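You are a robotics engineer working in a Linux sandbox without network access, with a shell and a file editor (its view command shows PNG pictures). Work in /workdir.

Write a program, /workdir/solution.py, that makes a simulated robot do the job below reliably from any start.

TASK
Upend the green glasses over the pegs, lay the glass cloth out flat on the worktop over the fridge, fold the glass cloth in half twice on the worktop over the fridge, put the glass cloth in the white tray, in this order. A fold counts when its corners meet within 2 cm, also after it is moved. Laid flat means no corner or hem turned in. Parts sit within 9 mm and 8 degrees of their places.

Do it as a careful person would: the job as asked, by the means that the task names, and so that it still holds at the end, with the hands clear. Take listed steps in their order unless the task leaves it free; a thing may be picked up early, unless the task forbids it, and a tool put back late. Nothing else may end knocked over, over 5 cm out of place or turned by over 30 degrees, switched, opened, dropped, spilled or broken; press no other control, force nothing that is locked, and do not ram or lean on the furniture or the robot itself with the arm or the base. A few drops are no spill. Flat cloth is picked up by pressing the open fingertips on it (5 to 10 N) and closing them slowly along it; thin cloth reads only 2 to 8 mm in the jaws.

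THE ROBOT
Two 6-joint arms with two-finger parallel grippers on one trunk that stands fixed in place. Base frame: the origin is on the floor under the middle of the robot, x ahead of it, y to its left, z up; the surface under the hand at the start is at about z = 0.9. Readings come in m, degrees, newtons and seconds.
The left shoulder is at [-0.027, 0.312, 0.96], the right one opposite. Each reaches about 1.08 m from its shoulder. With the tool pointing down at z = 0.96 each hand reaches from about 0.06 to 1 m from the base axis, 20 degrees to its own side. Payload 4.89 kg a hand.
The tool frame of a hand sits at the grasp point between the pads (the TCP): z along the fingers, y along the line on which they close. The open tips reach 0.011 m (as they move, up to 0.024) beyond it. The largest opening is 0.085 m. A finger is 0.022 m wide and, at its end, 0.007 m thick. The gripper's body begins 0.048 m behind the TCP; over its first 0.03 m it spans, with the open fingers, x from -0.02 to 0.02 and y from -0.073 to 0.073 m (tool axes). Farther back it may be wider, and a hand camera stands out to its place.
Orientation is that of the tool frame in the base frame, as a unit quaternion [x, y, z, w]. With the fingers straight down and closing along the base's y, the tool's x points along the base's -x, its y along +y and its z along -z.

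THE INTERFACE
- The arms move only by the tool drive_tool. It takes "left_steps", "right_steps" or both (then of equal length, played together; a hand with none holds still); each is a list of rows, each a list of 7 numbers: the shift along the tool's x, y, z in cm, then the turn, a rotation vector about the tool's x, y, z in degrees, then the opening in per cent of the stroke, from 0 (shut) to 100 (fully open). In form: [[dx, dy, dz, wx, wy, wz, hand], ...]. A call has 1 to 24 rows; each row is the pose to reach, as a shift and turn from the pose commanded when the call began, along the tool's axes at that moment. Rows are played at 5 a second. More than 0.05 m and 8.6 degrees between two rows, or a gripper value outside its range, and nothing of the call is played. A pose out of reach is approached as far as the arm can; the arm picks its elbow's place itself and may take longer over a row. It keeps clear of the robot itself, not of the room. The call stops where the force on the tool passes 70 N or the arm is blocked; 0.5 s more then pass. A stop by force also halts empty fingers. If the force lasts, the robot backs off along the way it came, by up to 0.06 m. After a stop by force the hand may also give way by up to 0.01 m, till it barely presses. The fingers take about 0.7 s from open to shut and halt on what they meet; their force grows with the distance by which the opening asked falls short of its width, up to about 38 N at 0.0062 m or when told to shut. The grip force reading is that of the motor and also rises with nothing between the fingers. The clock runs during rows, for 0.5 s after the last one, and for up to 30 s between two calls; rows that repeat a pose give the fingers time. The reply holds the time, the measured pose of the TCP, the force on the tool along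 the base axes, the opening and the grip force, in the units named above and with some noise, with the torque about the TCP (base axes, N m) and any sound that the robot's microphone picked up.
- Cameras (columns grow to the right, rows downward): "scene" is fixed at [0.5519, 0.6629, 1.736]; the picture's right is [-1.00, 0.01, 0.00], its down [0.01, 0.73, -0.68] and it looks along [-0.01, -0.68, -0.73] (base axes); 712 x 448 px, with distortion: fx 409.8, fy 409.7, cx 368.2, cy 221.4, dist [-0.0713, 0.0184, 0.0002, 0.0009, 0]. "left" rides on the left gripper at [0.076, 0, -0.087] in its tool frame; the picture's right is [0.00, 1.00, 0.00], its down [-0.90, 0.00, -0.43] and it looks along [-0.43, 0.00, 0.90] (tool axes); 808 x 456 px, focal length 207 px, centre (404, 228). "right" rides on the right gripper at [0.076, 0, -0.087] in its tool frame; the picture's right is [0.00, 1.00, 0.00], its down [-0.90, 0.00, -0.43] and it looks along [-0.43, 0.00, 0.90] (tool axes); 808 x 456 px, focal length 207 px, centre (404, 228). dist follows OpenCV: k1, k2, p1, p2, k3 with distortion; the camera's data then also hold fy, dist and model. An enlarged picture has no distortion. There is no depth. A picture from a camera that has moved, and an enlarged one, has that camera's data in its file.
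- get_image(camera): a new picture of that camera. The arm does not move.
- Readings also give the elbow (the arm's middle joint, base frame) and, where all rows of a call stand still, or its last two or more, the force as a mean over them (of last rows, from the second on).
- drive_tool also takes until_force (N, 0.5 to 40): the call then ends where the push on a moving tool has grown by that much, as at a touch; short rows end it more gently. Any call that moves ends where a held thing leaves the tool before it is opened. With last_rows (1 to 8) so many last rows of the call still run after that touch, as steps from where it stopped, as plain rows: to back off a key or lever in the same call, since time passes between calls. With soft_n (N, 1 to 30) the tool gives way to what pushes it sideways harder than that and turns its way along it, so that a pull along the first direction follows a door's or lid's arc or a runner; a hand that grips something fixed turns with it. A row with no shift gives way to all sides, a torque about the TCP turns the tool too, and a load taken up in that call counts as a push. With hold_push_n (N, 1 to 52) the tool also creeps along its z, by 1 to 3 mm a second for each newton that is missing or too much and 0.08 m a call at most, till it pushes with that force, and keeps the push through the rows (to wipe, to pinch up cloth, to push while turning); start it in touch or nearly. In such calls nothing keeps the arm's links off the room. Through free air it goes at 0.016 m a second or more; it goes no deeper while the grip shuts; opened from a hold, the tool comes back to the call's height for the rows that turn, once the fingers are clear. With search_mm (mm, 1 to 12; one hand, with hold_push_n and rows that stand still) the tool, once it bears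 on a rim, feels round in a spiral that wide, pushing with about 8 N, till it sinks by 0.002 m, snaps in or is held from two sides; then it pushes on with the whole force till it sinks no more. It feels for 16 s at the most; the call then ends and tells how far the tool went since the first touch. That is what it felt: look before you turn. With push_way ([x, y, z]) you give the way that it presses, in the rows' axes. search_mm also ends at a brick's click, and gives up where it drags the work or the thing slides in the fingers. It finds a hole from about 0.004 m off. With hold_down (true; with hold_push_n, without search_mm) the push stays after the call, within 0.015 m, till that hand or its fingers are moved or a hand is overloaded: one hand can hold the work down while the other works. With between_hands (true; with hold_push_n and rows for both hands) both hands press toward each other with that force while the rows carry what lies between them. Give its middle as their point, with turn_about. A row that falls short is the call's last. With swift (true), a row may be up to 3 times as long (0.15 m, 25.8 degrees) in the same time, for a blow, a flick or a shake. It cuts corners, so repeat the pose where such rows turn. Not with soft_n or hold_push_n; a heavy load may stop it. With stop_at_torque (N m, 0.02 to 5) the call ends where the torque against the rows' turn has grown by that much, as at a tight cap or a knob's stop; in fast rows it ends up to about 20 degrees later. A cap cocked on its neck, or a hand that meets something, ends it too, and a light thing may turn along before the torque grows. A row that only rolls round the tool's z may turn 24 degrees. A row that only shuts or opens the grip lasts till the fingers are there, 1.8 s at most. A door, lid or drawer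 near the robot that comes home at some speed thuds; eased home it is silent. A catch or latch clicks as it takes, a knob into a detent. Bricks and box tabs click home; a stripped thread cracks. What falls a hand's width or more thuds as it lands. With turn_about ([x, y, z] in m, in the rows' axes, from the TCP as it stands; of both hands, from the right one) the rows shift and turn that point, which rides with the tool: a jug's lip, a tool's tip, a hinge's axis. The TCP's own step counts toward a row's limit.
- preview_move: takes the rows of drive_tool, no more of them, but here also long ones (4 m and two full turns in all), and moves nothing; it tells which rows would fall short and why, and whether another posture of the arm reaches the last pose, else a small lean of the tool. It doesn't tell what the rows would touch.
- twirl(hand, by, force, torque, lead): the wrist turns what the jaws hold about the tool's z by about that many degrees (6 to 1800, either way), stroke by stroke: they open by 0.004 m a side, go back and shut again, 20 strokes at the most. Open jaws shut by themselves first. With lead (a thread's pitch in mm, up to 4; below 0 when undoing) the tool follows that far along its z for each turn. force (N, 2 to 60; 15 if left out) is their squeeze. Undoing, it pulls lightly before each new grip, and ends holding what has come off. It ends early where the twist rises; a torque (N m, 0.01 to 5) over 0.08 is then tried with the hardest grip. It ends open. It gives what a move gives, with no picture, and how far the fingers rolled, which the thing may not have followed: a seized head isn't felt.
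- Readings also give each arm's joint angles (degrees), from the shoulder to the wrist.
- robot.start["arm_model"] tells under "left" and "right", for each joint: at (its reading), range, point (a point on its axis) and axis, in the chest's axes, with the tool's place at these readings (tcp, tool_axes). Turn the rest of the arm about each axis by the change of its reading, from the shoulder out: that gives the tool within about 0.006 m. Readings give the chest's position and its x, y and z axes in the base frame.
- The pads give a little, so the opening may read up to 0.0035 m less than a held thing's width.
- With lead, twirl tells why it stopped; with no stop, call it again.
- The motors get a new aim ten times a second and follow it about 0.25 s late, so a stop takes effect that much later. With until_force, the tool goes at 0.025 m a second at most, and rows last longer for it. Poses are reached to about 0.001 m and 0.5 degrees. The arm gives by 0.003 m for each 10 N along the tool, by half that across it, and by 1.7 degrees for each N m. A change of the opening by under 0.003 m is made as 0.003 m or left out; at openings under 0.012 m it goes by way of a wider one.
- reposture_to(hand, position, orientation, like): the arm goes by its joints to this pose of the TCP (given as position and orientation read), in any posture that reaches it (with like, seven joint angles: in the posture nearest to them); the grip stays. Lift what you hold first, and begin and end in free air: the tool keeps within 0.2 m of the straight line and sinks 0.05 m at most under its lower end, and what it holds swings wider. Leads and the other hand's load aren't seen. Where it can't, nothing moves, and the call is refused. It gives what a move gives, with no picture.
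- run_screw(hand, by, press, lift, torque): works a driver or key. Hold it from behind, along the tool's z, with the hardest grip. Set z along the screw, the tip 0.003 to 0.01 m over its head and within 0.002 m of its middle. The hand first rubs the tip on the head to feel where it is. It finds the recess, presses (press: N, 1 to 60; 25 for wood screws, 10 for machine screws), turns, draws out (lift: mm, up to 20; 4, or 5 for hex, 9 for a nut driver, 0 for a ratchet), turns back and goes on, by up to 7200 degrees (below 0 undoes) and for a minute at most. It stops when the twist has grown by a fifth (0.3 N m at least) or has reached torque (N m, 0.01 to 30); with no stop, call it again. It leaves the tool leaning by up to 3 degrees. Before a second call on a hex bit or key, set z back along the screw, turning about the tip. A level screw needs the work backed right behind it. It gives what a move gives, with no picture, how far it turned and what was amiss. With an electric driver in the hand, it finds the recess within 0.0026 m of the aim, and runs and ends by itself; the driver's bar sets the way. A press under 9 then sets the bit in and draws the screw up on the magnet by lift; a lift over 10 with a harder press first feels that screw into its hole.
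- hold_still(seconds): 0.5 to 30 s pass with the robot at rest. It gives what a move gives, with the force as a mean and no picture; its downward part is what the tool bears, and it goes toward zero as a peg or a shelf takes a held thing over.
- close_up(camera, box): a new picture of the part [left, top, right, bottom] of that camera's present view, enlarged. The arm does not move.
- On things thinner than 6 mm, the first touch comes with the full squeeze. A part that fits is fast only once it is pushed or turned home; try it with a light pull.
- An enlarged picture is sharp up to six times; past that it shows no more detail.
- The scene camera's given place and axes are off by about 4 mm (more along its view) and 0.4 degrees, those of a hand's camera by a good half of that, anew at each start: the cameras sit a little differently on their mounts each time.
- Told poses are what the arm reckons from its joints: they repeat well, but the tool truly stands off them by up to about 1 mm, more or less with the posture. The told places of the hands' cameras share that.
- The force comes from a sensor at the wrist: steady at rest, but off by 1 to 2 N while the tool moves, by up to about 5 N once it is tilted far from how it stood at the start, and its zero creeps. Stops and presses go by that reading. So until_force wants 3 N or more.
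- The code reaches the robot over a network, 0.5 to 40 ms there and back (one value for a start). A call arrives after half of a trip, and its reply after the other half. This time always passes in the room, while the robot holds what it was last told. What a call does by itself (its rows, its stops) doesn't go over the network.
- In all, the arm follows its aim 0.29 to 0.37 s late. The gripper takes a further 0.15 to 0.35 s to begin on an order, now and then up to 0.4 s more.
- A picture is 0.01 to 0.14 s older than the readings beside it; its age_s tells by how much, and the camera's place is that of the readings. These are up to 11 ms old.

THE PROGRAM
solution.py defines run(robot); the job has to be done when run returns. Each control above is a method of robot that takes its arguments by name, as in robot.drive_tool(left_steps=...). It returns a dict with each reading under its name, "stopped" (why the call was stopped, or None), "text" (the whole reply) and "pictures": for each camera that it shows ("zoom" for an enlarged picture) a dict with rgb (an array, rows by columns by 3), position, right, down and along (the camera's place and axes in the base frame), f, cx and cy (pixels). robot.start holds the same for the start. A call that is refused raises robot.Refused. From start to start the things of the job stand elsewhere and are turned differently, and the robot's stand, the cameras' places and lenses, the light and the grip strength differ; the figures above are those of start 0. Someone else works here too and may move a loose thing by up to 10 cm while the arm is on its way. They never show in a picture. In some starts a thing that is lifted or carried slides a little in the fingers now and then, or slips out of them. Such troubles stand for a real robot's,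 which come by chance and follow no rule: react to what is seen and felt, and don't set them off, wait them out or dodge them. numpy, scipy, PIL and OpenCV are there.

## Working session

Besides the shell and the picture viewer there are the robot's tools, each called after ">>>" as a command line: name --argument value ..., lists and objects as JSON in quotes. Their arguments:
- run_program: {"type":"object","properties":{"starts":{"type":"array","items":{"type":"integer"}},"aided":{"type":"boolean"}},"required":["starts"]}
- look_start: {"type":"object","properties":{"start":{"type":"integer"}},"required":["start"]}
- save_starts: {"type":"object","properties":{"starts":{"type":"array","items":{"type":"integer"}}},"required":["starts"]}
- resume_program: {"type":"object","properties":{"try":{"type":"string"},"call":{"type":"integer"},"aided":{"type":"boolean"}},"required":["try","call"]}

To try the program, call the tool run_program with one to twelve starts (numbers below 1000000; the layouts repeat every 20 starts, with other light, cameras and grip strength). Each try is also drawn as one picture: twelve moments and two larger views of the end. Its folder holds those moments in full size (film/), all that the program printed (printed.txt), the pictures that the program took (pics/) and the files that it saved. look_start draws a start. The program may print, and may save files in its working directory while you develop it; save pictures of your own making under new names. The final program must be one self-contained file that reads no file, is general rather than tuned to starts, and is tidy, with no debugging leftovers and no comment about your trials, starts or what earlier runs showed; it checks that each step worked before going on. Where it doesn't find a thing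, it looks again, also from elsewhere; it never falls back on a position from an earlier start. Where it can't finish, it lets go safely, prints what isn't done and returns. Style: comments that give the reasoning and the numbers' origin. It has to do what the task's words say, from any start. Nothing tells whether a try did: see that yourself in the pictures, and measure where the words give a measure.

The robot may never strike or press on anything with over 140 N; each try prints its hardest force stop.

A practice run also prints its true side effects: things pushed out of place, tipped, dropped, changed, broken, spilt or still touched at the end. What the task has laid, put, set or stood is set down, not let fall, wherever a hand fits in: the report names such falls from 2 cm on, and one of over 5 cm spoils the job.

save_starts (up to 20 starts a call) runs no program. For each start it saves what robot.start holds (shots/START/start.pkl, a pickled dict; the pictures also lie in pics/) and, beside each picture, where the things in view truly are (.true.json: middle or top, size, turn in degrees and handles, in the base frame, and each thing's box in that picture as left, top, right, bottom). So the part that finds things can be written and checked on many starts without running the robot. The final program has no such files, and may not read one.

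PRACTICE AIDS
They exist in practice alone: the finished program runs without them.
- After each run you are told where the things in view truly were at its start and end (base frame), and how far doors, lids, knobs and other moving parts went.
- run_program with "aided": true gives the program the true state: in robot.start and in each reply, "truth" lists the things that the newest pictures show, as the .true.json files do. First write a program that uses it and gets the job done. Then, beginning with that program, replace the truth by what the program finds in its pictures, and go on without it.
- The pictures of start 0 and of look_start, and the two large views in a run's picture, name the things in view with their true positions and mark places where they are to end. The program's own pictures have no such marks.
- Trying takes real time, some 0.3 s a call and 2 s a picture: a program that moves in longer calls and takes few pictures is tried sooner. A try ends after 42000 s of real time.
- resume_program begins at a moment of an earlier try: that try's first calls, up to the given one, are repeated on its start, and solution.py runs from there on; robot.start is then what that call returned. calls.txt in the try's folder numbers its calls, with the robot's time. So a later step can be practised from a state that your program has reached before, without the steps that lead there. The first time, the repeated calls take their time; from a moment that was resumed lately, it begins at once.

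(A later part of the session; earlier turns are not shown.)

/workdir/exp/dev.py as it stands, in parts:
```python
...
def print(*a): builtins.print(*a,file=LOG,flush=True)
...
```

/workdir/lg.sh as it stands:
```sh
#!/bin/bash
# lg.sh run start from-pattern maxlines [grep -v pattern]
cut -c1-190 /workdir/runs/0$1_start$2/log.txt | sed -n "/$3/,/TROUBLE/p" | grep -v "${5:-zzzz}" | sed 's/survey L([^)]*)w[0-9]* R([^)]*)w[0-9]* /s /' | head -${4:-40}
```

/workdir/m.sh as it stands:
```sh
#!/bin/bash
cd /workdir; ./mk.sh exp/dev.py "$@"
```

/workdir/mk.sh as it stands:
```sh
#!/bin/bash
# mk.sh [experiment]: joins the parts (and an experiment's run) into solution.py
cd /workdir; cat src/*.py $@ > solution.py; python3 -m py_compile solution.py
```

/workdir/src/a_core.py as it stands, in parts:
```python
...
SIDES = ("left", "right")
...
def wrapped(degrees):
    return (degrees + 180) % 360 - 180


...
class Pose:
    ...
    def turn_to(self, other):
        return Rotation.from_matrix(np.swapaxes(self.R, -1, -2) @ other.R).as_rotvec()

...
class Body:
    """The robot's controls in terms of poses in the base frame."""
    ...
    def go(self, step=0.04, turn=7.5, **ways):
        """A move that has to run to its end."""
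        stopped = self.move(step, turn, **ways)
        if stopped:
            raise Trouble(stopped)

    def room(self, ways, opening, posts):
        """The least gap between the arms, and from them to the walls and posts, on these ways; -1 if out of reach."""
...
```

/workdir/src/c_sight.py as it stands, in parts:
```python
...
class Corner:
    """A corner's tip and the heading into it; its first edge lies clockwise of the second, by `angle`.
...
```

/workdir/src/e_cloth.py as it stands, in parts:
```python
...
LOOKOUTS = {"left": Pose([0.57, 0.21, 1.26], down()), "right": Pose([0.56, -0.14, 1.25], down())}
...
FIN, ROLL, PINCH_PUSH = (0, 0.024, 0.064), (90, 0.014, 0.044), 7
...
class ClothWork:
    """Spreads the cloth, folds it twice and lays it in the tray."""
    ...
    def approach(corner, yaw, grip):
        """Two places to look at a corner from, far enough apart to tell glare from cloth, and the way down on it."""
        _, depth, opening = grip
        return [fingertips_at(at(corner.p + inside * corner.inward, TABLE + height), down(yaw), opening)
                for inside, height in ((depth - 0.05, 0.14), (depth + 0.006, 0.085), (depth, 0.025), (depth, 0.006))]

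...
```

View /workdir/v/a.png

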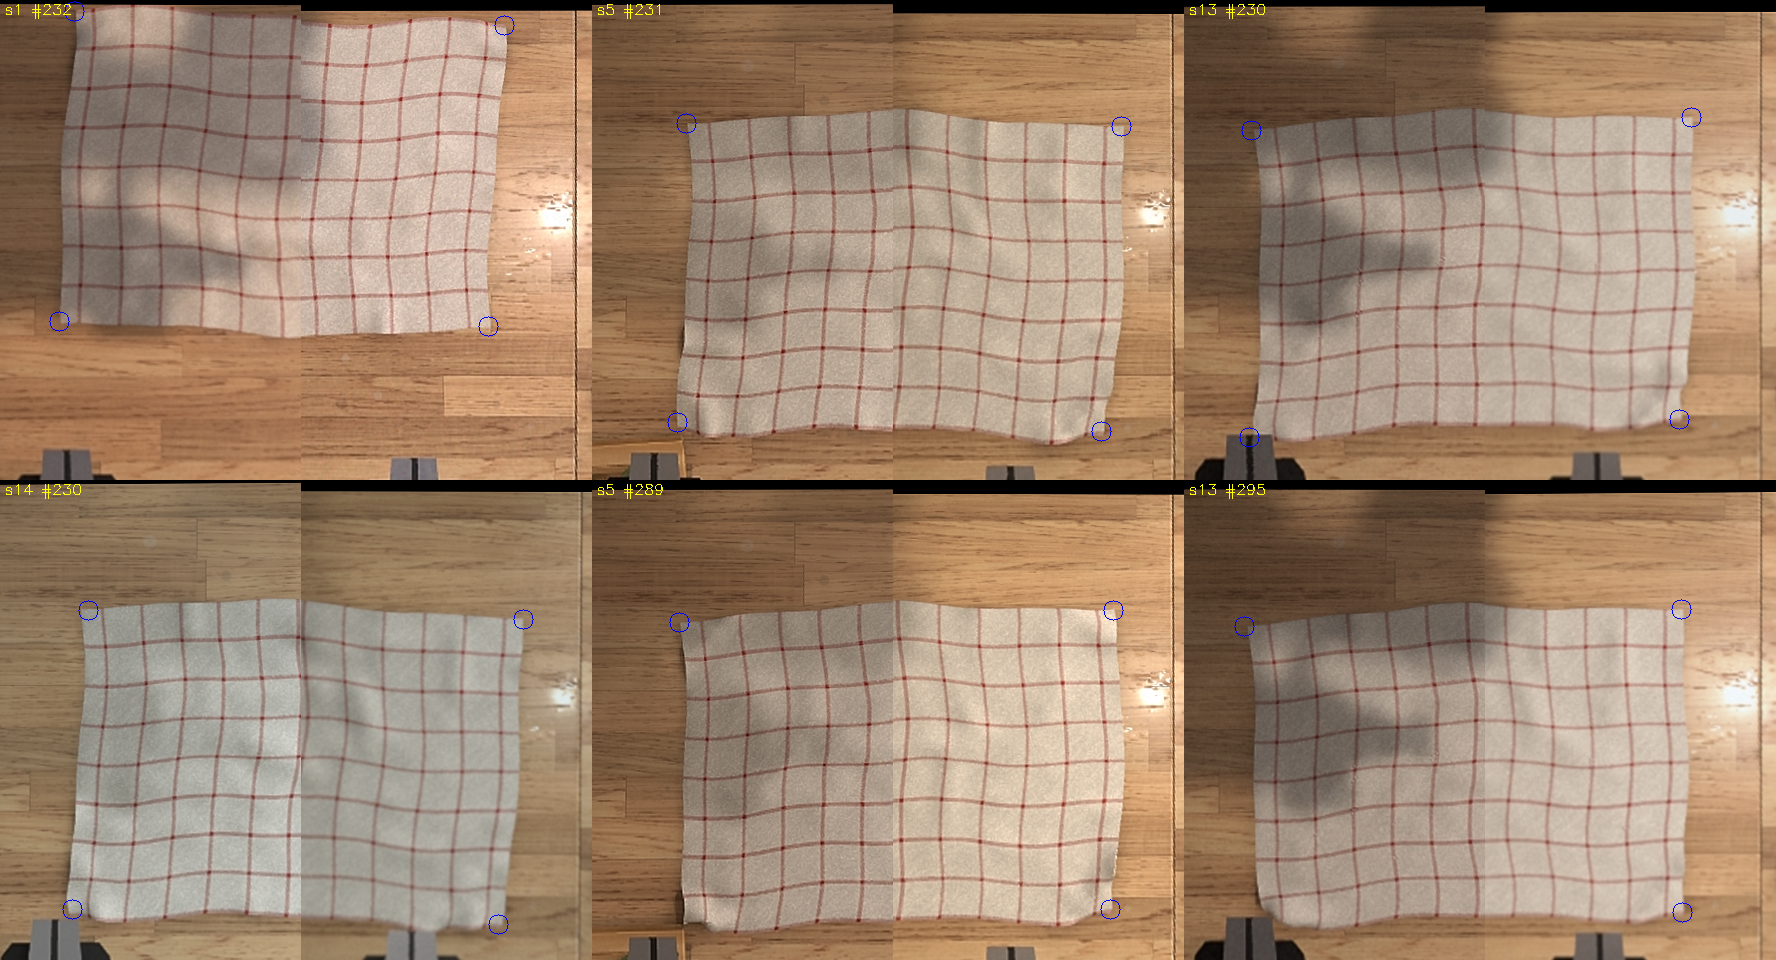

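```bash
cd /workdir
./lg.sh 37 4 "== fold1" 40; ./lg.sh 37 13 "== fold1" 10; tail -22 runs/037_start13/log.txt | cut -c1-200 | head -14; tail -3 runs/037_start13/calls.txt | cut -c1-300; grep -n "short" runs/037_start4/calls.txt | cut -c1-250 | head; ./lg.sh 37 4 "== flat" 80 | grep -B2 'fell short' | head -4
```

```text
== fold1
   option True (0, 0) 90 0.085
   tip (376,245) (374,248)
   tip (379,-62) (380,-63)
454 pinched L(392,231,0)w2 R(396,-44,1)w3 T 0.9 (382,-60,12) (790,-30,8) (791,270,2) (390,233,3) 
   span 0.271 [-1.  -4.2 -0.5] [0.4 4.6 0.8]
461 hang L(320,96,449)w2 R(320,-176,450)w3 T 0.11 (305,-191,462) (360,-189,82) (296,92,43) (317,98,452) 
465 laid L(615,98,185)w2 R(615,-178,185)w3 T 0.6 (600,-193,196) (450,-174,1) (349,87,1) (613,100,188) 
   tip (360,108) (361,2)
   tip (360,-188) (365,-82)
469 back L(421,98,65)w2 R(419,-178,65)w3 T 0.48 (405,-193,76) (450,-174,1) (349,87,1) (418,100,67) G 90 96 all 295
   tip (360,108) (356,37)
   tip (360,-188) (387,-118)
471 back L(388,99,32)w2 R(387,-178,32)w3 T 0.49 (372,-194,44) (450,-174,1) (349,87,1) (386,100,34) G 91 51 all 295
   tip (360,108) (352,52)
   tip (360,-188) (394,-132)
472 back L(376,99,7)w2 R(374,-178,9)w3 T 0.48 (360,-193,20) (450,-174,1) (349,88,1) (374,101,9) G 94 29 all 295
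472 down L(376,99,7)w2 R(374,-178,9)w3 T 0.48 (360,-193,20) (450,-174,1) (349,88,1) (374,101,9) G 94 29 all 295
478 released L(376,100,58)w45 R(374,-178,59)w45 T 0.5 (361,-197,11) (450,-174,1) (348,87,1) (355,98,3) G 92 13 all 295
   S 0.467 (284,225,317,208) (581,-191)134S53 (556,131)-129S91 (349,92)-33S55
487 s T 0.5 (349,-188,12) (450,-174,1) (348,87,1) (352,97,6) 
== fold2
   tip (351,95) (352,98)
500 pinched L(372,81,1)w4 R(600,-250,295)w0 T 0.45 (341,-174,10) (439,-156,1) (354,94,5) (350,89,20) 
   tip (556,130) (528,146)
TROUBLE Trouble('a corner of the cloth is not where it was') 506
== fold1
   option True (0, 0) 0 0.024
TROUBLE Trouble('the right hand fell short') 478
    print('== fold1'); W.fold_once(S); S=W.survey(); peek(b,S)
                       ~~~~~~~~~~~^^^
  File "solution.py", line 1220, in fold_once
    self.pinch(corners, yaws, FIN)
    ~~~~~~~~~~^^^^^^^^^^^^^^^^^^^^
  File "solution.py", line 974, in pinch
    body.go(**{side: self.approach(corner, yaws[side], grip)[station] for side, corner in corners.items()})
    print('== fold1'); W.fold_once(S); S=W.survey(); peek(b,S)
                       ~~~~~~~~~~~^^^
  File "solution.py", line 1220, in fold_once
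    self.pinch(corners, yaws, FIN)
    ~~~~~~~~~~^^^^^^^^^^^^^^^^^^^^
  File "solution.py", line 974, in pinch
    body.go(**{side: self.approach(corner, yaws[side], grip)[station] for side, corner in corners.items()})
    ~~~~~~~^^^^^^^^^^^^^^^^^^^^^^^^^^^^^^^^^^^^^^^^^^^^^^^^^^^^^^^^^^^^^^^^^^^^^^^^^^^^^^^^^^^^^^^^^^^^^^^^
  File "solution.py", line 317, in go
    raise Trouble(stopped)
<run_path>.Trouble: the right hand fell short

time: 478.0
left_position: [0.7452, 0.3138, 1.0621]
266 473.7 s close_up
267 478.0 s drive_tool
268 478.0 s get_image
   flat? False
   option True (0, 0) 4 0.035
   mishap the left hand fell short
--
```

```bash
cd /workdir && grep -l preview exp/*.py t_*.py | tr '\n' ' '; grep -h -A3 "preview_move" exp/*.py | head -12 | cut -c1-220; grep -rh "would\|fall short" runs/*/printed.txt | sort | uniq | head -5 | cut -c1-400; P=runs/037_start4/pics; ls $P | grep png | tail -36 | tr '\n' ' '
```

```text
276_zoom.png 277_zoom.png 278_zoom.png 282_left.png 283_right.png 285_left.png 286_right.png 289_scene.png 293_scene.png 295_scene.png 296_left.png 297_right.png 299_scene.png 300_left.png 301_right.png 303_scene.png 304_left.png 305_right.png 307_scene.png 308_zoom.png 309_zoom.png 310_scene.png 313_scene.png 318_zoom.png 319_zoom.png 320_scene.png 321_zoom.png 322_zoom.png 323_zoom.png 324_zoom.png 327_left.png 329_left.png 332_scene.png 335_right.png 337_right.png 338_scene.png 
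```

```bash
cd /workdir && P=runs/037_start4/pics; python - <<'E'
import cv2,numpy as np
P='/workdir/runs/037_start4/pics/'
r=lambda n:cv2.imread(P+n+'.png')
sc=lambda n:cv2.resize(r(n)[90:330,250:570],None,fx=1.3,fy=1.3,interpolation=cv2.INTER_CUBIC)
h=lambda n:cv2.resize(r(n),(554,312),interpolation=cv2.INTER_AREA)
a=np.hstack([sc('293_scene'),sc('295_scene'),sc('299_scene'),sc('313_scene')])
b=np.hstack([h('296_left'),h('297_right'),h('318_zoom')]); c=np.hstack([h('300_left'),h('301_right'),h('305_right')])
cv2.imwrite('/workdir/v/a.png',np.vstack([a[:,:1662],b,c]))
E
```

```text
(no output)
```

View /workdir/v/a.png

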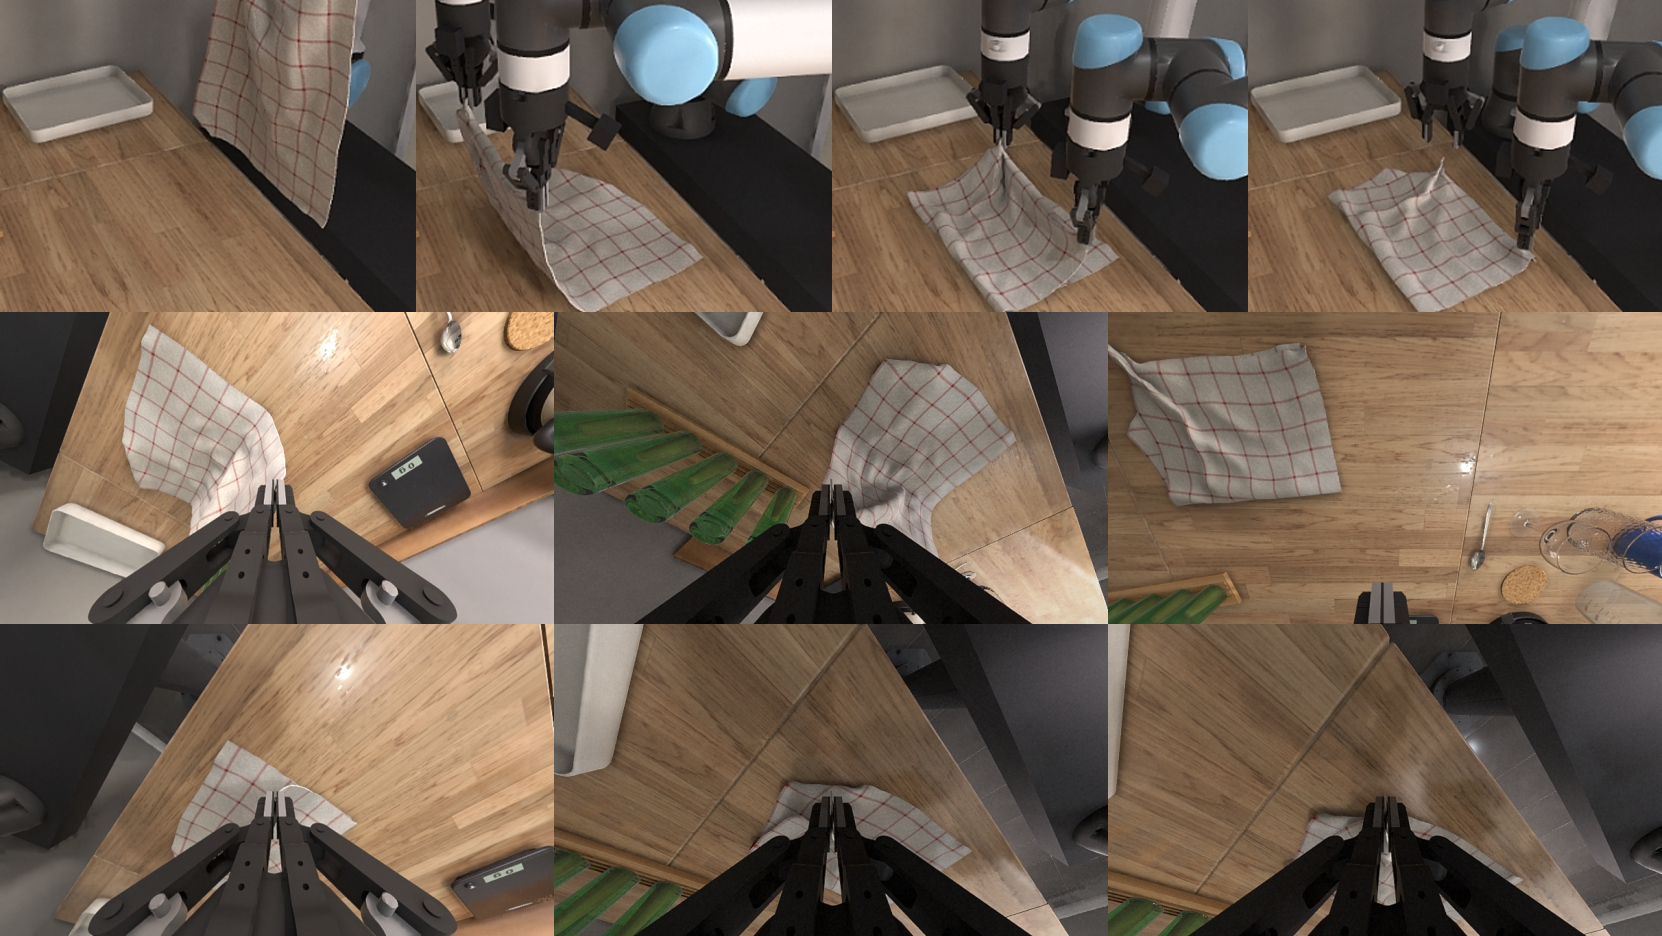

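```bash
cd /workdir
cat > exp/e27.py <<'E'
def run(robot):
    b=Body(robot); b.go(**LOOKOUTS)
    def prev(ways):
        rows={s+'_steps':[[*map(float,100*b.aim[s].R.T@(p.p-b.aim[s].p)),*map(float,np.degrees(b.aim[s].turn_to(p))),60.] for p in w] for s,w in ways.items()}
        return robot.preview_move(**rows)
    def opt(name,a,c,flips):
        C=dict(zip(SIDES,(a,c))); ways={s:ClothWork.approach(C[s],wrapped(C[s].heading+f),FIN)[::3] for s,f in zip(SIDES,flips)}
        r=prev(ways); print(name,flips,round(b.room(ways,.064,[]),3),[k for k in r if k not in b.last],r['text'][:330].replace('\n',' | '))
    opt('s13',Corner((.737,.3),-135),Corner((.43,.3),-45),(0,0))
    for f in itertools.product((0,180),repeat=2):
        opt('left end',Corner((.68,.315),-135),Corner((.37,.315),-45),f)
        opt('right end',Corner((.37,-.115),45),Corner((.68,-.115),135),f)
E
./m.sh exp/e27.py
```

```text
(no output)
```

>>> run_program --starts '[0]'

```text
start 0: the program ran to its end; ended at 3 s after 10 calls; force stops 0; side effects: none; picture: runs/038_start0/film.png
truly, at the start (base frame, m): peg board middle [0.861, -0.254, 0.947], turned -72.0 degrees; green juice glass middle [0.638, -0.128, 0.97], turned -93.0 degrees; green juice glass middle [0.671, -0.285, 0.97], turned -112.0 degrees; green juice glass middle [0.689, -0.37, 0.97], turned -83.0 degrees; green juice glass middle [0.68, -0.442, 0.97], turned -90.0 degrees; green juice glass middle [0.675, -0.522, 0.97], turned -99.0 degrees; glass cloth middle [0.473, -0.271, 0.916], its own corners [[0.364, -0.347, 0.901], [0.594, -0.361, 0.903], [0.588, -0.199, 0.901], [0.357, -0.215, 0.901]], 28% lying open; worktop over the fridge top [0.57, 0.06, 0.9], turned -90.0 degrees; cloth tray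 top [0.454, -0.483, 0.904], turned -1.0 degrees; white tray middle [0.454, -0.483, 0.915], turned -1.0 degrees
truly, at the end (base frame, m): peg board middle [0.861, -0.254, 0.947], turned -72.0 degrees; green juice glass middle [0.638, -0.128, 0.97], turned -93.0 degrees; green juice glass middle [0.671, -0.285, 0.97], turned -112.0 degrees; green juice glass middle [0.689, -0.37, 0.97], turned -83.0 degrees; green juice glass middle [0.68, -0.442, 0.97], turned -90.0 degrees; green juice glass middle [0.675, -0.522, 0.97], turned -99.0 degrees; glass cloth middle [0.473, -0.271, 0.916], its own corners [[0.364, -0.347, 0.901], [0.594, -0.361, 0.903], [0.588, -0.199, 0.901], [0.357, -0.215, 0.901]], 28% lying open; worktop over the fridge top [0.57, 0.06, 0.9], turned -90.0 degrees; cloth tray top [0.454, -0.483, 0.904], turned -1.0 degrees; small wine glass middle [0.62, 0.495, 0.976], turned -90.0 degrees; teaspoon middle [0.65, 0.415, 0.907], turned -4.0 degrees
```

```bash
cd /workdir && cat runs/038_start0/log.txt
```

```text
s13 (0, 0) 0.021 ['left hand would fall short', 'right hand would fall short'] left hand would fall short: row 1 (row 1: the arm would meet the other arm; short by 0.012 m and 6.0 degrees; another posture of the arm reaches the last pose) | right hand would fall short: row 1 (row 1: the arm would meet the other arm; short by 0.03 m and 3.0 degrees; another posture of the arm reaches the last pose)
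left end (0, 0) 0.011 ['left hand would fall short', 'right hand would fall short'] left hand would fall short: row 1 (row 1: the arm would meet the other arm; short by 0.012 m and 6.0 degrees; another posture of the arm reaches the last pose) | right hand would fall short: row 1 (row 1: the arm would meet the other arm; short by 0.024 m and 2.0 degrees; another posture of the arm reaches the last pose)
right end (0, 0) 0.081 ['every row is in reach'] every row is in reach
left end (0, 180) 0.011 ['left hand would fall short', 'right hand would fall short'] left hand would fall short: row 1 (row 1: the arm would meet the other arm; short by 0.012 m and 6.0 degrees; another posture of the arm reaches the last pose) | right hand would fall short: row 1 (row 1: the arm would meet the other arm; short by 0.024 m and 6.0 degrees; another posture of the arm reaches the last pose)
right end (0, 180) 0.077 ['every row is in reach'] every row is in reach
left end (180, 0) 0.011 ['left hand would fall short', 'right hand would fall short'] left hand would fall short: row 1 (row 1: the arm would meet the other arm; short by 0.013 m and 2.0 degrees; another posture of the arm reaches the last pose) | right hand would fall short: row 1 (row 1: the arm would meet the other arm; short by 0.024 m and 2.0 degrees; another posture of the arm reaches the last pose)
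right end (180, 0) 0.081 ['every row is in reach'] every row is in reach
left end (180, 180) 0.011 ['left hand would fall short', 'right hand would fall short'] left hand would fall short: row 1 (row 1: the arm would meet the other arm; short by 0.009 m and 2.0 degrees; another posture of the arm reaches the last pose) | right hand would fall short: row 1 (row 1: the arm would meet the other arm; short by 0.024 m and 6.0 degrees; another posture of the arm reaches the last pose)
right end (180, 180) 0.081 ['every row is in reach'] every row is in reach
```

```bash
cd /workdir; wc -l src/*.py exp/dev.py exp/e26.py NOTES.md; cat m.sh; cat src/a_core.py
```

```text
  347 src/a_core.py
   79 src/b_room.py
  253 src/c_sight.py
  192 src/d_glass.py
  408 src/e_cloth.py
   47 exp/dev.py
   25 exp/e26.py
   34 NOTES.md
 1385 total
#!/bin/bash
cd /workdir; ./mk.sh exp/dev.py "$@"
import functools
import itertools
import math

import cv2
import numpy as np
from scipy import ndimage, optimize
from scipy.spatial.transform import Rotation

SIDES = ("left", "right")
X, Y, Z = np.eye(3)
STROKE = 0.085
RING = np.array([(math.cos(a), math.sin(a)) for a in np.radians(np.arange(0, 360, 10))])


class Trouble(Exception):
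    """A step that did not work."""


def unit(v):
    v = np.asarray(v, float)
    return v / (np.linalg.norm(v) + 1e-12)


def norm(v):
    return float(np.linalg.norm(v))


def at(xy, z):
    return np.array([xy[0], xy[1], z], float)


def heading(degrees):
    return np.array([math.cos(math.radians(degrees)), math.sin(math.radians(degrees)), 0.0])


def bearing(v):
    return math.degrees(math.atan2(v[1], v[0]))


def wrapped(degrees):
    return (degrees + 180) % 360 - 180


def spin(axis, degrees):
    return Rotation.from_rotvec(unit(axis) * math.radians(degrees)).as_matrix()


def down(yaw=0.0, lean=0.0):
    """Tool axes with the fingers down, their tips leaning by `lean` toward the heading `yaw`.

    The jaws close level and across that heading; the camera is on the side away from it.
    """
    return spin(Z, yaw) @ spin(Y, -lean) @ np.diag([-1.0, 1.0, -1.0])


def turned(R, v):
    return np.einsum("...ij,...j->...i", R, v)


class Pose:
    """A place p and axes R (columns x, y, z), or a stack of them."""

    def __init__(self, p, R):
        self.p, self.R = np.array(p, float), np.array(R, float)

    def __matmul__(self, other):
        return Pose(self.p + turned(self.R, other.p), self.R @ other.R)

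    def __getitem__(self, index):
        return Pose(self.p[index], self.R[index])

    def inverse(self):
        return Pose(-self.R.T @ self.p, self.R.T)

    def shifted(self, by):
        return Pose(self.p + by, self.R)

    def back(self, by):
        return Pose(self.p - by * self.R[..., 2], self.R)

    def turn_to(self, other):
        return Rotation.from_matrix(np.swapaxes(self.R, -1, -2) @ other.R).as_rotvec()

    def toward(self, other, share):
        turn = Rotation.from_rotvec(self.turn_to(other) * share).as_matrix()
        return Pose(self.p + share * (other.p - self.p), self.R @ turn)


def stack(poses):
    return Pose([pose.p for pose in poses], [pose.R for pose in poses])


def tip(opening):
    """How far the fingertips reach beyond the TCP: they swing on 57 mm links, 11 mm open, 24 mm shut."""
    return math.sqrt(0.057 ** 2 - (opening / 2 - 0.0055) ** 2) - 0.0324


def fingertips_at(place, R, opening=0.0):
    """The pose of the TCP that puts the middle between the fingertips there."""
    return Pose(place - tip(opening) * R[:, 2], R)


def hand_balls(opening):
    """Balls (x, y, z, radius; tool axes) that cover a hand, after its outline in the other hand's camera."""
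    end, half = tip(opening), opening / 2
    balls = [(0, 0, z, 0.042) for z in (-0.125, -0.16, -0.2, -0.24, -0.27)]          # body and wrist
    balls += [(0.083, 0, -0.1, 0.022), (0.055, 0, -0.113, 0.012)]                     # camera on its stalk
    for s in (-1, 1):
        balls += [(x, s * (half + 0.0065), end - z, 0.0075) for x in (-0.0045, 0.0045)
                  for z in (0.006, 0.016, 0.026, 0.036)]                              # finger
        balls += [(x, s * (half + 0.003), end - 0.046, 0.01) for x in (-0.01, 0.01)]  # inner link
        knuckle, root = np.array([0, s * (half + 0.02), end - 0.05]), np.array([0, s * 0.06, end - 0.093])
        balls += [(*(knuckle + t * (root - knuckle)), 0.014) for t in (0, 0.33, 0.67, 1)]
        balls += [(0, s * 0.015, -0.068, 0.024), (0, s * 0.02, -0.09, 0.025)]         # palm
        balls += [(-0.043, s * 0.006, -0.097, 0.019)]                                 # box at the back
    return np.array(balls)


class Arm:
    """Kinematics of one arm, from the model that the robot tells; all of it works on stacks."""

    def __init__(self, model, chest):
        self.used = [i for i, axis in enumerate(model["axis"]) if norm(axis) > 0.5]
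        self.zero = np.radians(model["at"])[self.used]
        self.limits = np.radians(model["range"])[self.used]
        self.axes = np.array([unit(chest.R @ model["axis"][i]) for i in self.used])
        self.points = np.array([chest.p + chest.R @ model["point"][i] for i in self.used])
        tool_axes = Rotation.from_matrix(np.array(model["tool_axes"]).T).as_matrix()
        self.tool = chest @ Pose(model["tcp"], tool_axes)

    def forward(self, q):
        """The tool's pose, and each joint's point and axis, at the joint angles q (n by 6)."""
        link = Pose(np.zeros((len(q), 3)), np.tile(np.eye(3), (len(q), 1, 1)))
        points, axes = [], []
        for point, axis, angle in zip(self.points, self.axes, (q - self.zero).T):
            points.append(link.p + link.R @ point)
            axes.append(link.R @ axis)
            R = link.R @ Rotation.from_rotvec(angle[:, None] * axis).as_matrix()
            link = Pose(points[-1] - R @ point, R)
        return link @ self.tool, np.stack(points, 1), np.stack(axes, 1)

    def solve(self, pose, q):
        """Joint angles for the poses, by Newton's method from the nearby angles q, and which are sound.

        Sound means reached, 8 degrees inside the joints' ranges, and 15 degrees off the straight
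        elbow and the straight wrist, where the arm would have to whip round.
        """
        for _ in range(12):
            tool, points, axes = self.forward(q)
            error = np.c_[pose.p - tool.p, turned(tool.R, tool.turn_to(pose))]
            reached = np.abs(error).max(1) < 5e-4
            if reached.all():
                break
            Jt = np.concatenate([np.cross(axes, tool.p[:, None] - points), axes], 2)
            step = turned(Jt, np.linalg.solve(np.swapaxes(Jt, 1, 2) @ Jt + 1e-5 * np.eye(6), error[..., None])[..., 0])
            q = q + step * np.minimum(1.0, 0.4 / (np.abs(step).max(1, keepdims=True) + 1e-9))
        inside = np.minimum(q - self.limits[:, 0], self.limits[:, 1] - q).min(1) > math.radians(8)
        bent = (q[:, 2] > math.radians(15)) & (np.abs(np.sin(q[:, 4])) > math.sin(math.radians(15)))
        return q, reached & inside & bent

    def balls(self, q, opening):
        """Middles (n by m by 3) and radii of balls that cover the hand, the wrist and the forearm."""
        tool, points, _ = self.forward(q)
        hand = hand_balls(opening)
        elbow, wrist, side_wrist = points[:, 2], points[:, 3], points[:, 4]
        arm = [elbow + t * (wrist - elbow) for t in (0, 0.33, 0.67, 1)] + [(wrist + side_wrist) / 2, side_wrist]
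        middles = tool.p[:, None] + np.einsum("nij,mj->nmi", tool.R, hand[:, :3])
        return np.concatenate([middles, np.stack(arm, 1)], 1), np.r_[hand[:, 3], 0.075, 0.05, 0.05, 0.06, 0.055, 0.06]

    def trace(self, legs, q, opening, steps=6):
        """Follow straight legs from the angles q: whether each way is sound, its end angles and its balls."""
        count = len(legs[-1].p)
        q = np.tile(q, (count, 1)) if q.ndim == 1 else q
        here, sound, swept = self.forward(q)[0], np.ones(count, bool), []
        for goal in legs:
            for share in np.arange(1, steps + 1) / steps:
                q, good = self.solve(here.toward(goal, share), q)
                sound &= good
                swept.append(self.balls(q, opening))
            here = goal
        return sound, q, (np.concatenate([m for m, _ in swept], 1), np.concatenate([r for _, r in swept]))


class Picture:
    """A picture with its camera: from the room to pixels and back."""

    def __init__(self, data):
        self.rgb = np.ascontiguousarray(data["rgb"])
        self.p = np.array(data["position"], float)
        self.R = np.array([unit(data[k]) for k in ("right", "down", "along")]).T
        self.K = np.array([[data["f"], 0, data["cx"]], [0, data.get("fy", data["f"]), data["cy"]], [0, 0, 1.0]])
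        self.dist = np.array(data.get("dist", np.zeros(5)), float)
        self.hidden = np.zeros(self.rgb.shape[:2], bool)

    def tones(self):
        """Brightness, yellowness and redness as logarithms, so that shadows leave the last two alone."""
        red, green, blue = np.log(cv2.GaussianBlur(self.rgb.astype(np.float32), (0, 0), 0.8) + 4).transpose(2, 0, 1)
        return green, green - blue, red - green

    def hide(self, middles, radii):
        """Mark what lies behind these balls."""
        mask = self.hidden.astype(np.uint8)
        for middle, radius in zip(middles, radii):
            ray = middle - self.p
            side = unit(np.cross(ray, self.R[:, 0]))
            rim = middle + radius * (RING[:, :1] * side + RING[:, 1:] * unit(np.cross(ray, side)))
            if ((rim - self.p) @ self.R[:, 2]).min() > 0.005:
                cv2.fillConvexPoly(mask, np.round(self.pixels(rim)).astype(np.int32), 1)
        self.hidden = mask > 0

    def pixels(self, points):
        c = (np.asarray(points, float) - self.p) @ self.R
        depth = np.maximum(c[..., 2], 1e-3)
        x, y = c[..., 0] / depth, c[..., 1] / depth
        if self.dist.any():
            k1, k2, p1, p2, k3 = self.dist[:5]
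            r2 = np.minimum(x * x + y * y, 2.0)
            k = 1 + r2 * (k1 + r2 * (k2 + r2 * k3))
            x, y = x * k + 2 * p1 * x * y + p2 * (r2 + 2 * x * x), y * k + p1 * (r2 + 2 * y * y) + 2 * p2 * x * y
        return np.stack([x * self.K[0, 0] + self.K[0, 2], y * self.K[1, 1] + self.K[1, 2]], -1)

    def sample(self, image, xy, z):
        """A picture-sized image at a raster of places on the level z; NaN where they are not seen."""
        pixels = self.pixels(np.concatenate([xy, np.full(xy.shape[:2] + (1,), z)], -1)).astype(np.float32)
        image = np.where(self.hidden, np.nan, image).astype(np.float32)
        return cv2.remap(image, pixels[..., 0], pixels[..., 1], cv2.INTER_LINEAR, borderValue=np.nan)

    def rays(self, pixels):
        flat = cv2.undistortPoints(np.asarray(pixels, float).reshape(-1, 1, 2), self.K, self.dist).reshape(-1, 2)
        return np.c_[flat, np.ones(len(flat))] @ self.R.T

    def on_level(self, pixels, z):
        rays = self.rays(pixels)
        return self.p + rays * ((z - self.p[2]) / rays[:, 2:])


class Body:
    """The robot's controls in terms of poses in the base frame."""

    def __init__(self, robot):
        self.robot = robot
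        self.last = robot.start
        chest = Pose(robot.start["chest position"], np.array(robot.start["chest axes"]).T)
        self.arms = {s: Arm(robot.start["arm_model"][s], chest) for s in SIDES}
        self.aim = {s: self.pose(s) for s in SIDES}
        self.opening = {s: min(STROKE, self.width(s)) for s in SIDES}

    def pose(self, side):
        return Pose(self.last[side + "_position"], Rotation.from_quat(self.last[side + "_orientation"]).as_matrix())

    def fingertips(self, side):
        return self.pose(side).back(-tip(min(STROKE, self.width(side)))).p

    def joints(self, side):
        return np.radians(self.last[side + "_joint angles"])[self.arms[side].used]

    def width(self, side):
        return self.last[side + "_width"]

    def force(self, side):
        return np.array(self.last[side + "_contact_force"])

    def note(self, reply):
        self.last = {**self.last, **reply}
        return reply

    def play(self, tracks, **options):
        """Play rows of (pose, opening) for one or both hands; tells why it stopped, or None."""
        count = max(len(t) for t in tracks.values())
        for first in range(0, count, 24):
            rows, ends = {}, {}
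            for side, track in tracks.items():
                origin = self.aim[side]
                part = [track[min(i, len(track) - 1)] for i in range(first, min(first + 24, count))]
                rows[side + "_steps"] = [
                    [*map(float, 100 * origin.R.T @ (pose.p - origin.p)), *map(float, np.degrees(origin.turn_to(pose))),
                     float(np.clip(100 * opening / STROKE, 0, 100))] for pose, opening in part]
                ends[side] = part[-1]
            reply = self.note(self.robot.drive_tool(**rows, **options))
            stopped = reply["stopped"]
            for side, (pose, opening) in ends.items():
                now = self.pose(side)
                # A loaded arm gives by a few millimetres; more than this means that it fell short.
                short = norm(now.p - pose.p) > 0.012 or norm(now.turn_to(pose)) > math.radians(4)
                if short and not options:
                    stopped = stopped or "the %s hand fell short" % side
                self.opening[side] = opening
                self.aim[side] = now if stopped or options else pose
            if stopped:
                return stopped
        return None

    def tracks(self, ways, step=0.04, turn=7.5, settle=1):
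        """Rows along straight legs through the given poses, the hands keeping pace leg by leg."""
        tracks = {s: [] for s in ways}
        here = {s: self.aim[s] for s in ways}
        for leg in range(max(len(w) for w in ways.values())):
            goal = {s: w[min(leg, len(w) - 1)] for s, w in ways.items()}
            n = max(max(norm(goal[s].p - here[s].p) / step, math.degrees(norm(here[s].turn_to(goal[s]))) / turn)
                    for s in ways)
            n = max(1, math.ceil(n))
            for s in ways:
                tracks[s] += [(here[s].toward(goal[s], (i + 1) / n), self.opening[s]) for i in range(n)]
            here = goal
        return {s: t + t[-1:] * settle for s, t in tracks.items()}

    def move(self, step=0.04, turn=7.5, **ways):
        ways = {s: w if isinstance(w, list) else [w] for s, w in ways.items()}
        return self.play(self.tracks(ways, step, turn))

    def go(self, step=0.04, turn=7.5, **ways):
        """A move that has to run to its end."""
        stopped = self.move(step, turn, **ways)
        if stopped:
            raise Trouble(stopped)

    def room(self, ways, opening, posts):
        """The least gap between the arms, and from them to the walls and posts, on these ways; -1 if out of reach."""
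        count, swept = max(map(len, ways.values())), []
        for side in SIDES:
            way = ways.get(side, [self.aim[side]])
            legs = [stack([way[min(i, len(way) - 1)]]) for i in range(count)]
            sound, _, (middles, radii) = self.arms[side].trace(legs, self.joints(side), opening, steps=4)
            if not sound[0]:
                return -1.0
            swept.append((middles.reshape(4 * count, -1, 3), radii.reshape(4 * count, -1)))
        (left, left_radii), (right, right_radii) = swept
        between = np.linalg.norm(left[:, :, None] - right[:, None], axis=-1) - left_radii[..., None] - right_radii[:, None]
        return min([between.min()] + [wall_gap(balls).min() for balls in swept]
                   + [post_gap(balls, np.array(post), post[2]).min() for balls in swept for post in posts])

    def jaws(self, rows=3, **openings):
        return self.play({s: [(self.aim[s], w)] * rows for s, w in openings.items()})

    def look(self, side, box=None):
        """A picture from a hand's camera, enlarged if a box is given, with that hand masked out."""
        if box is None:
            data = self.note(self.robot.get_image(camera=side))["pictures"][side]
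        else:
            data = self.note(self.robot.close_up(camera=side, box=[int(v) for v in box]))["pictures"]["zoom"]
        picture = Picture(data)
        if side in SIDES:
            hand, balls = self.pose(side), hand_balls(min(STROKE, self.width(side)))
            picture.hide(hand.p + balls[:, :3] @ hand.R.T, balls[:, 3] + 0.003)
        return picture
```

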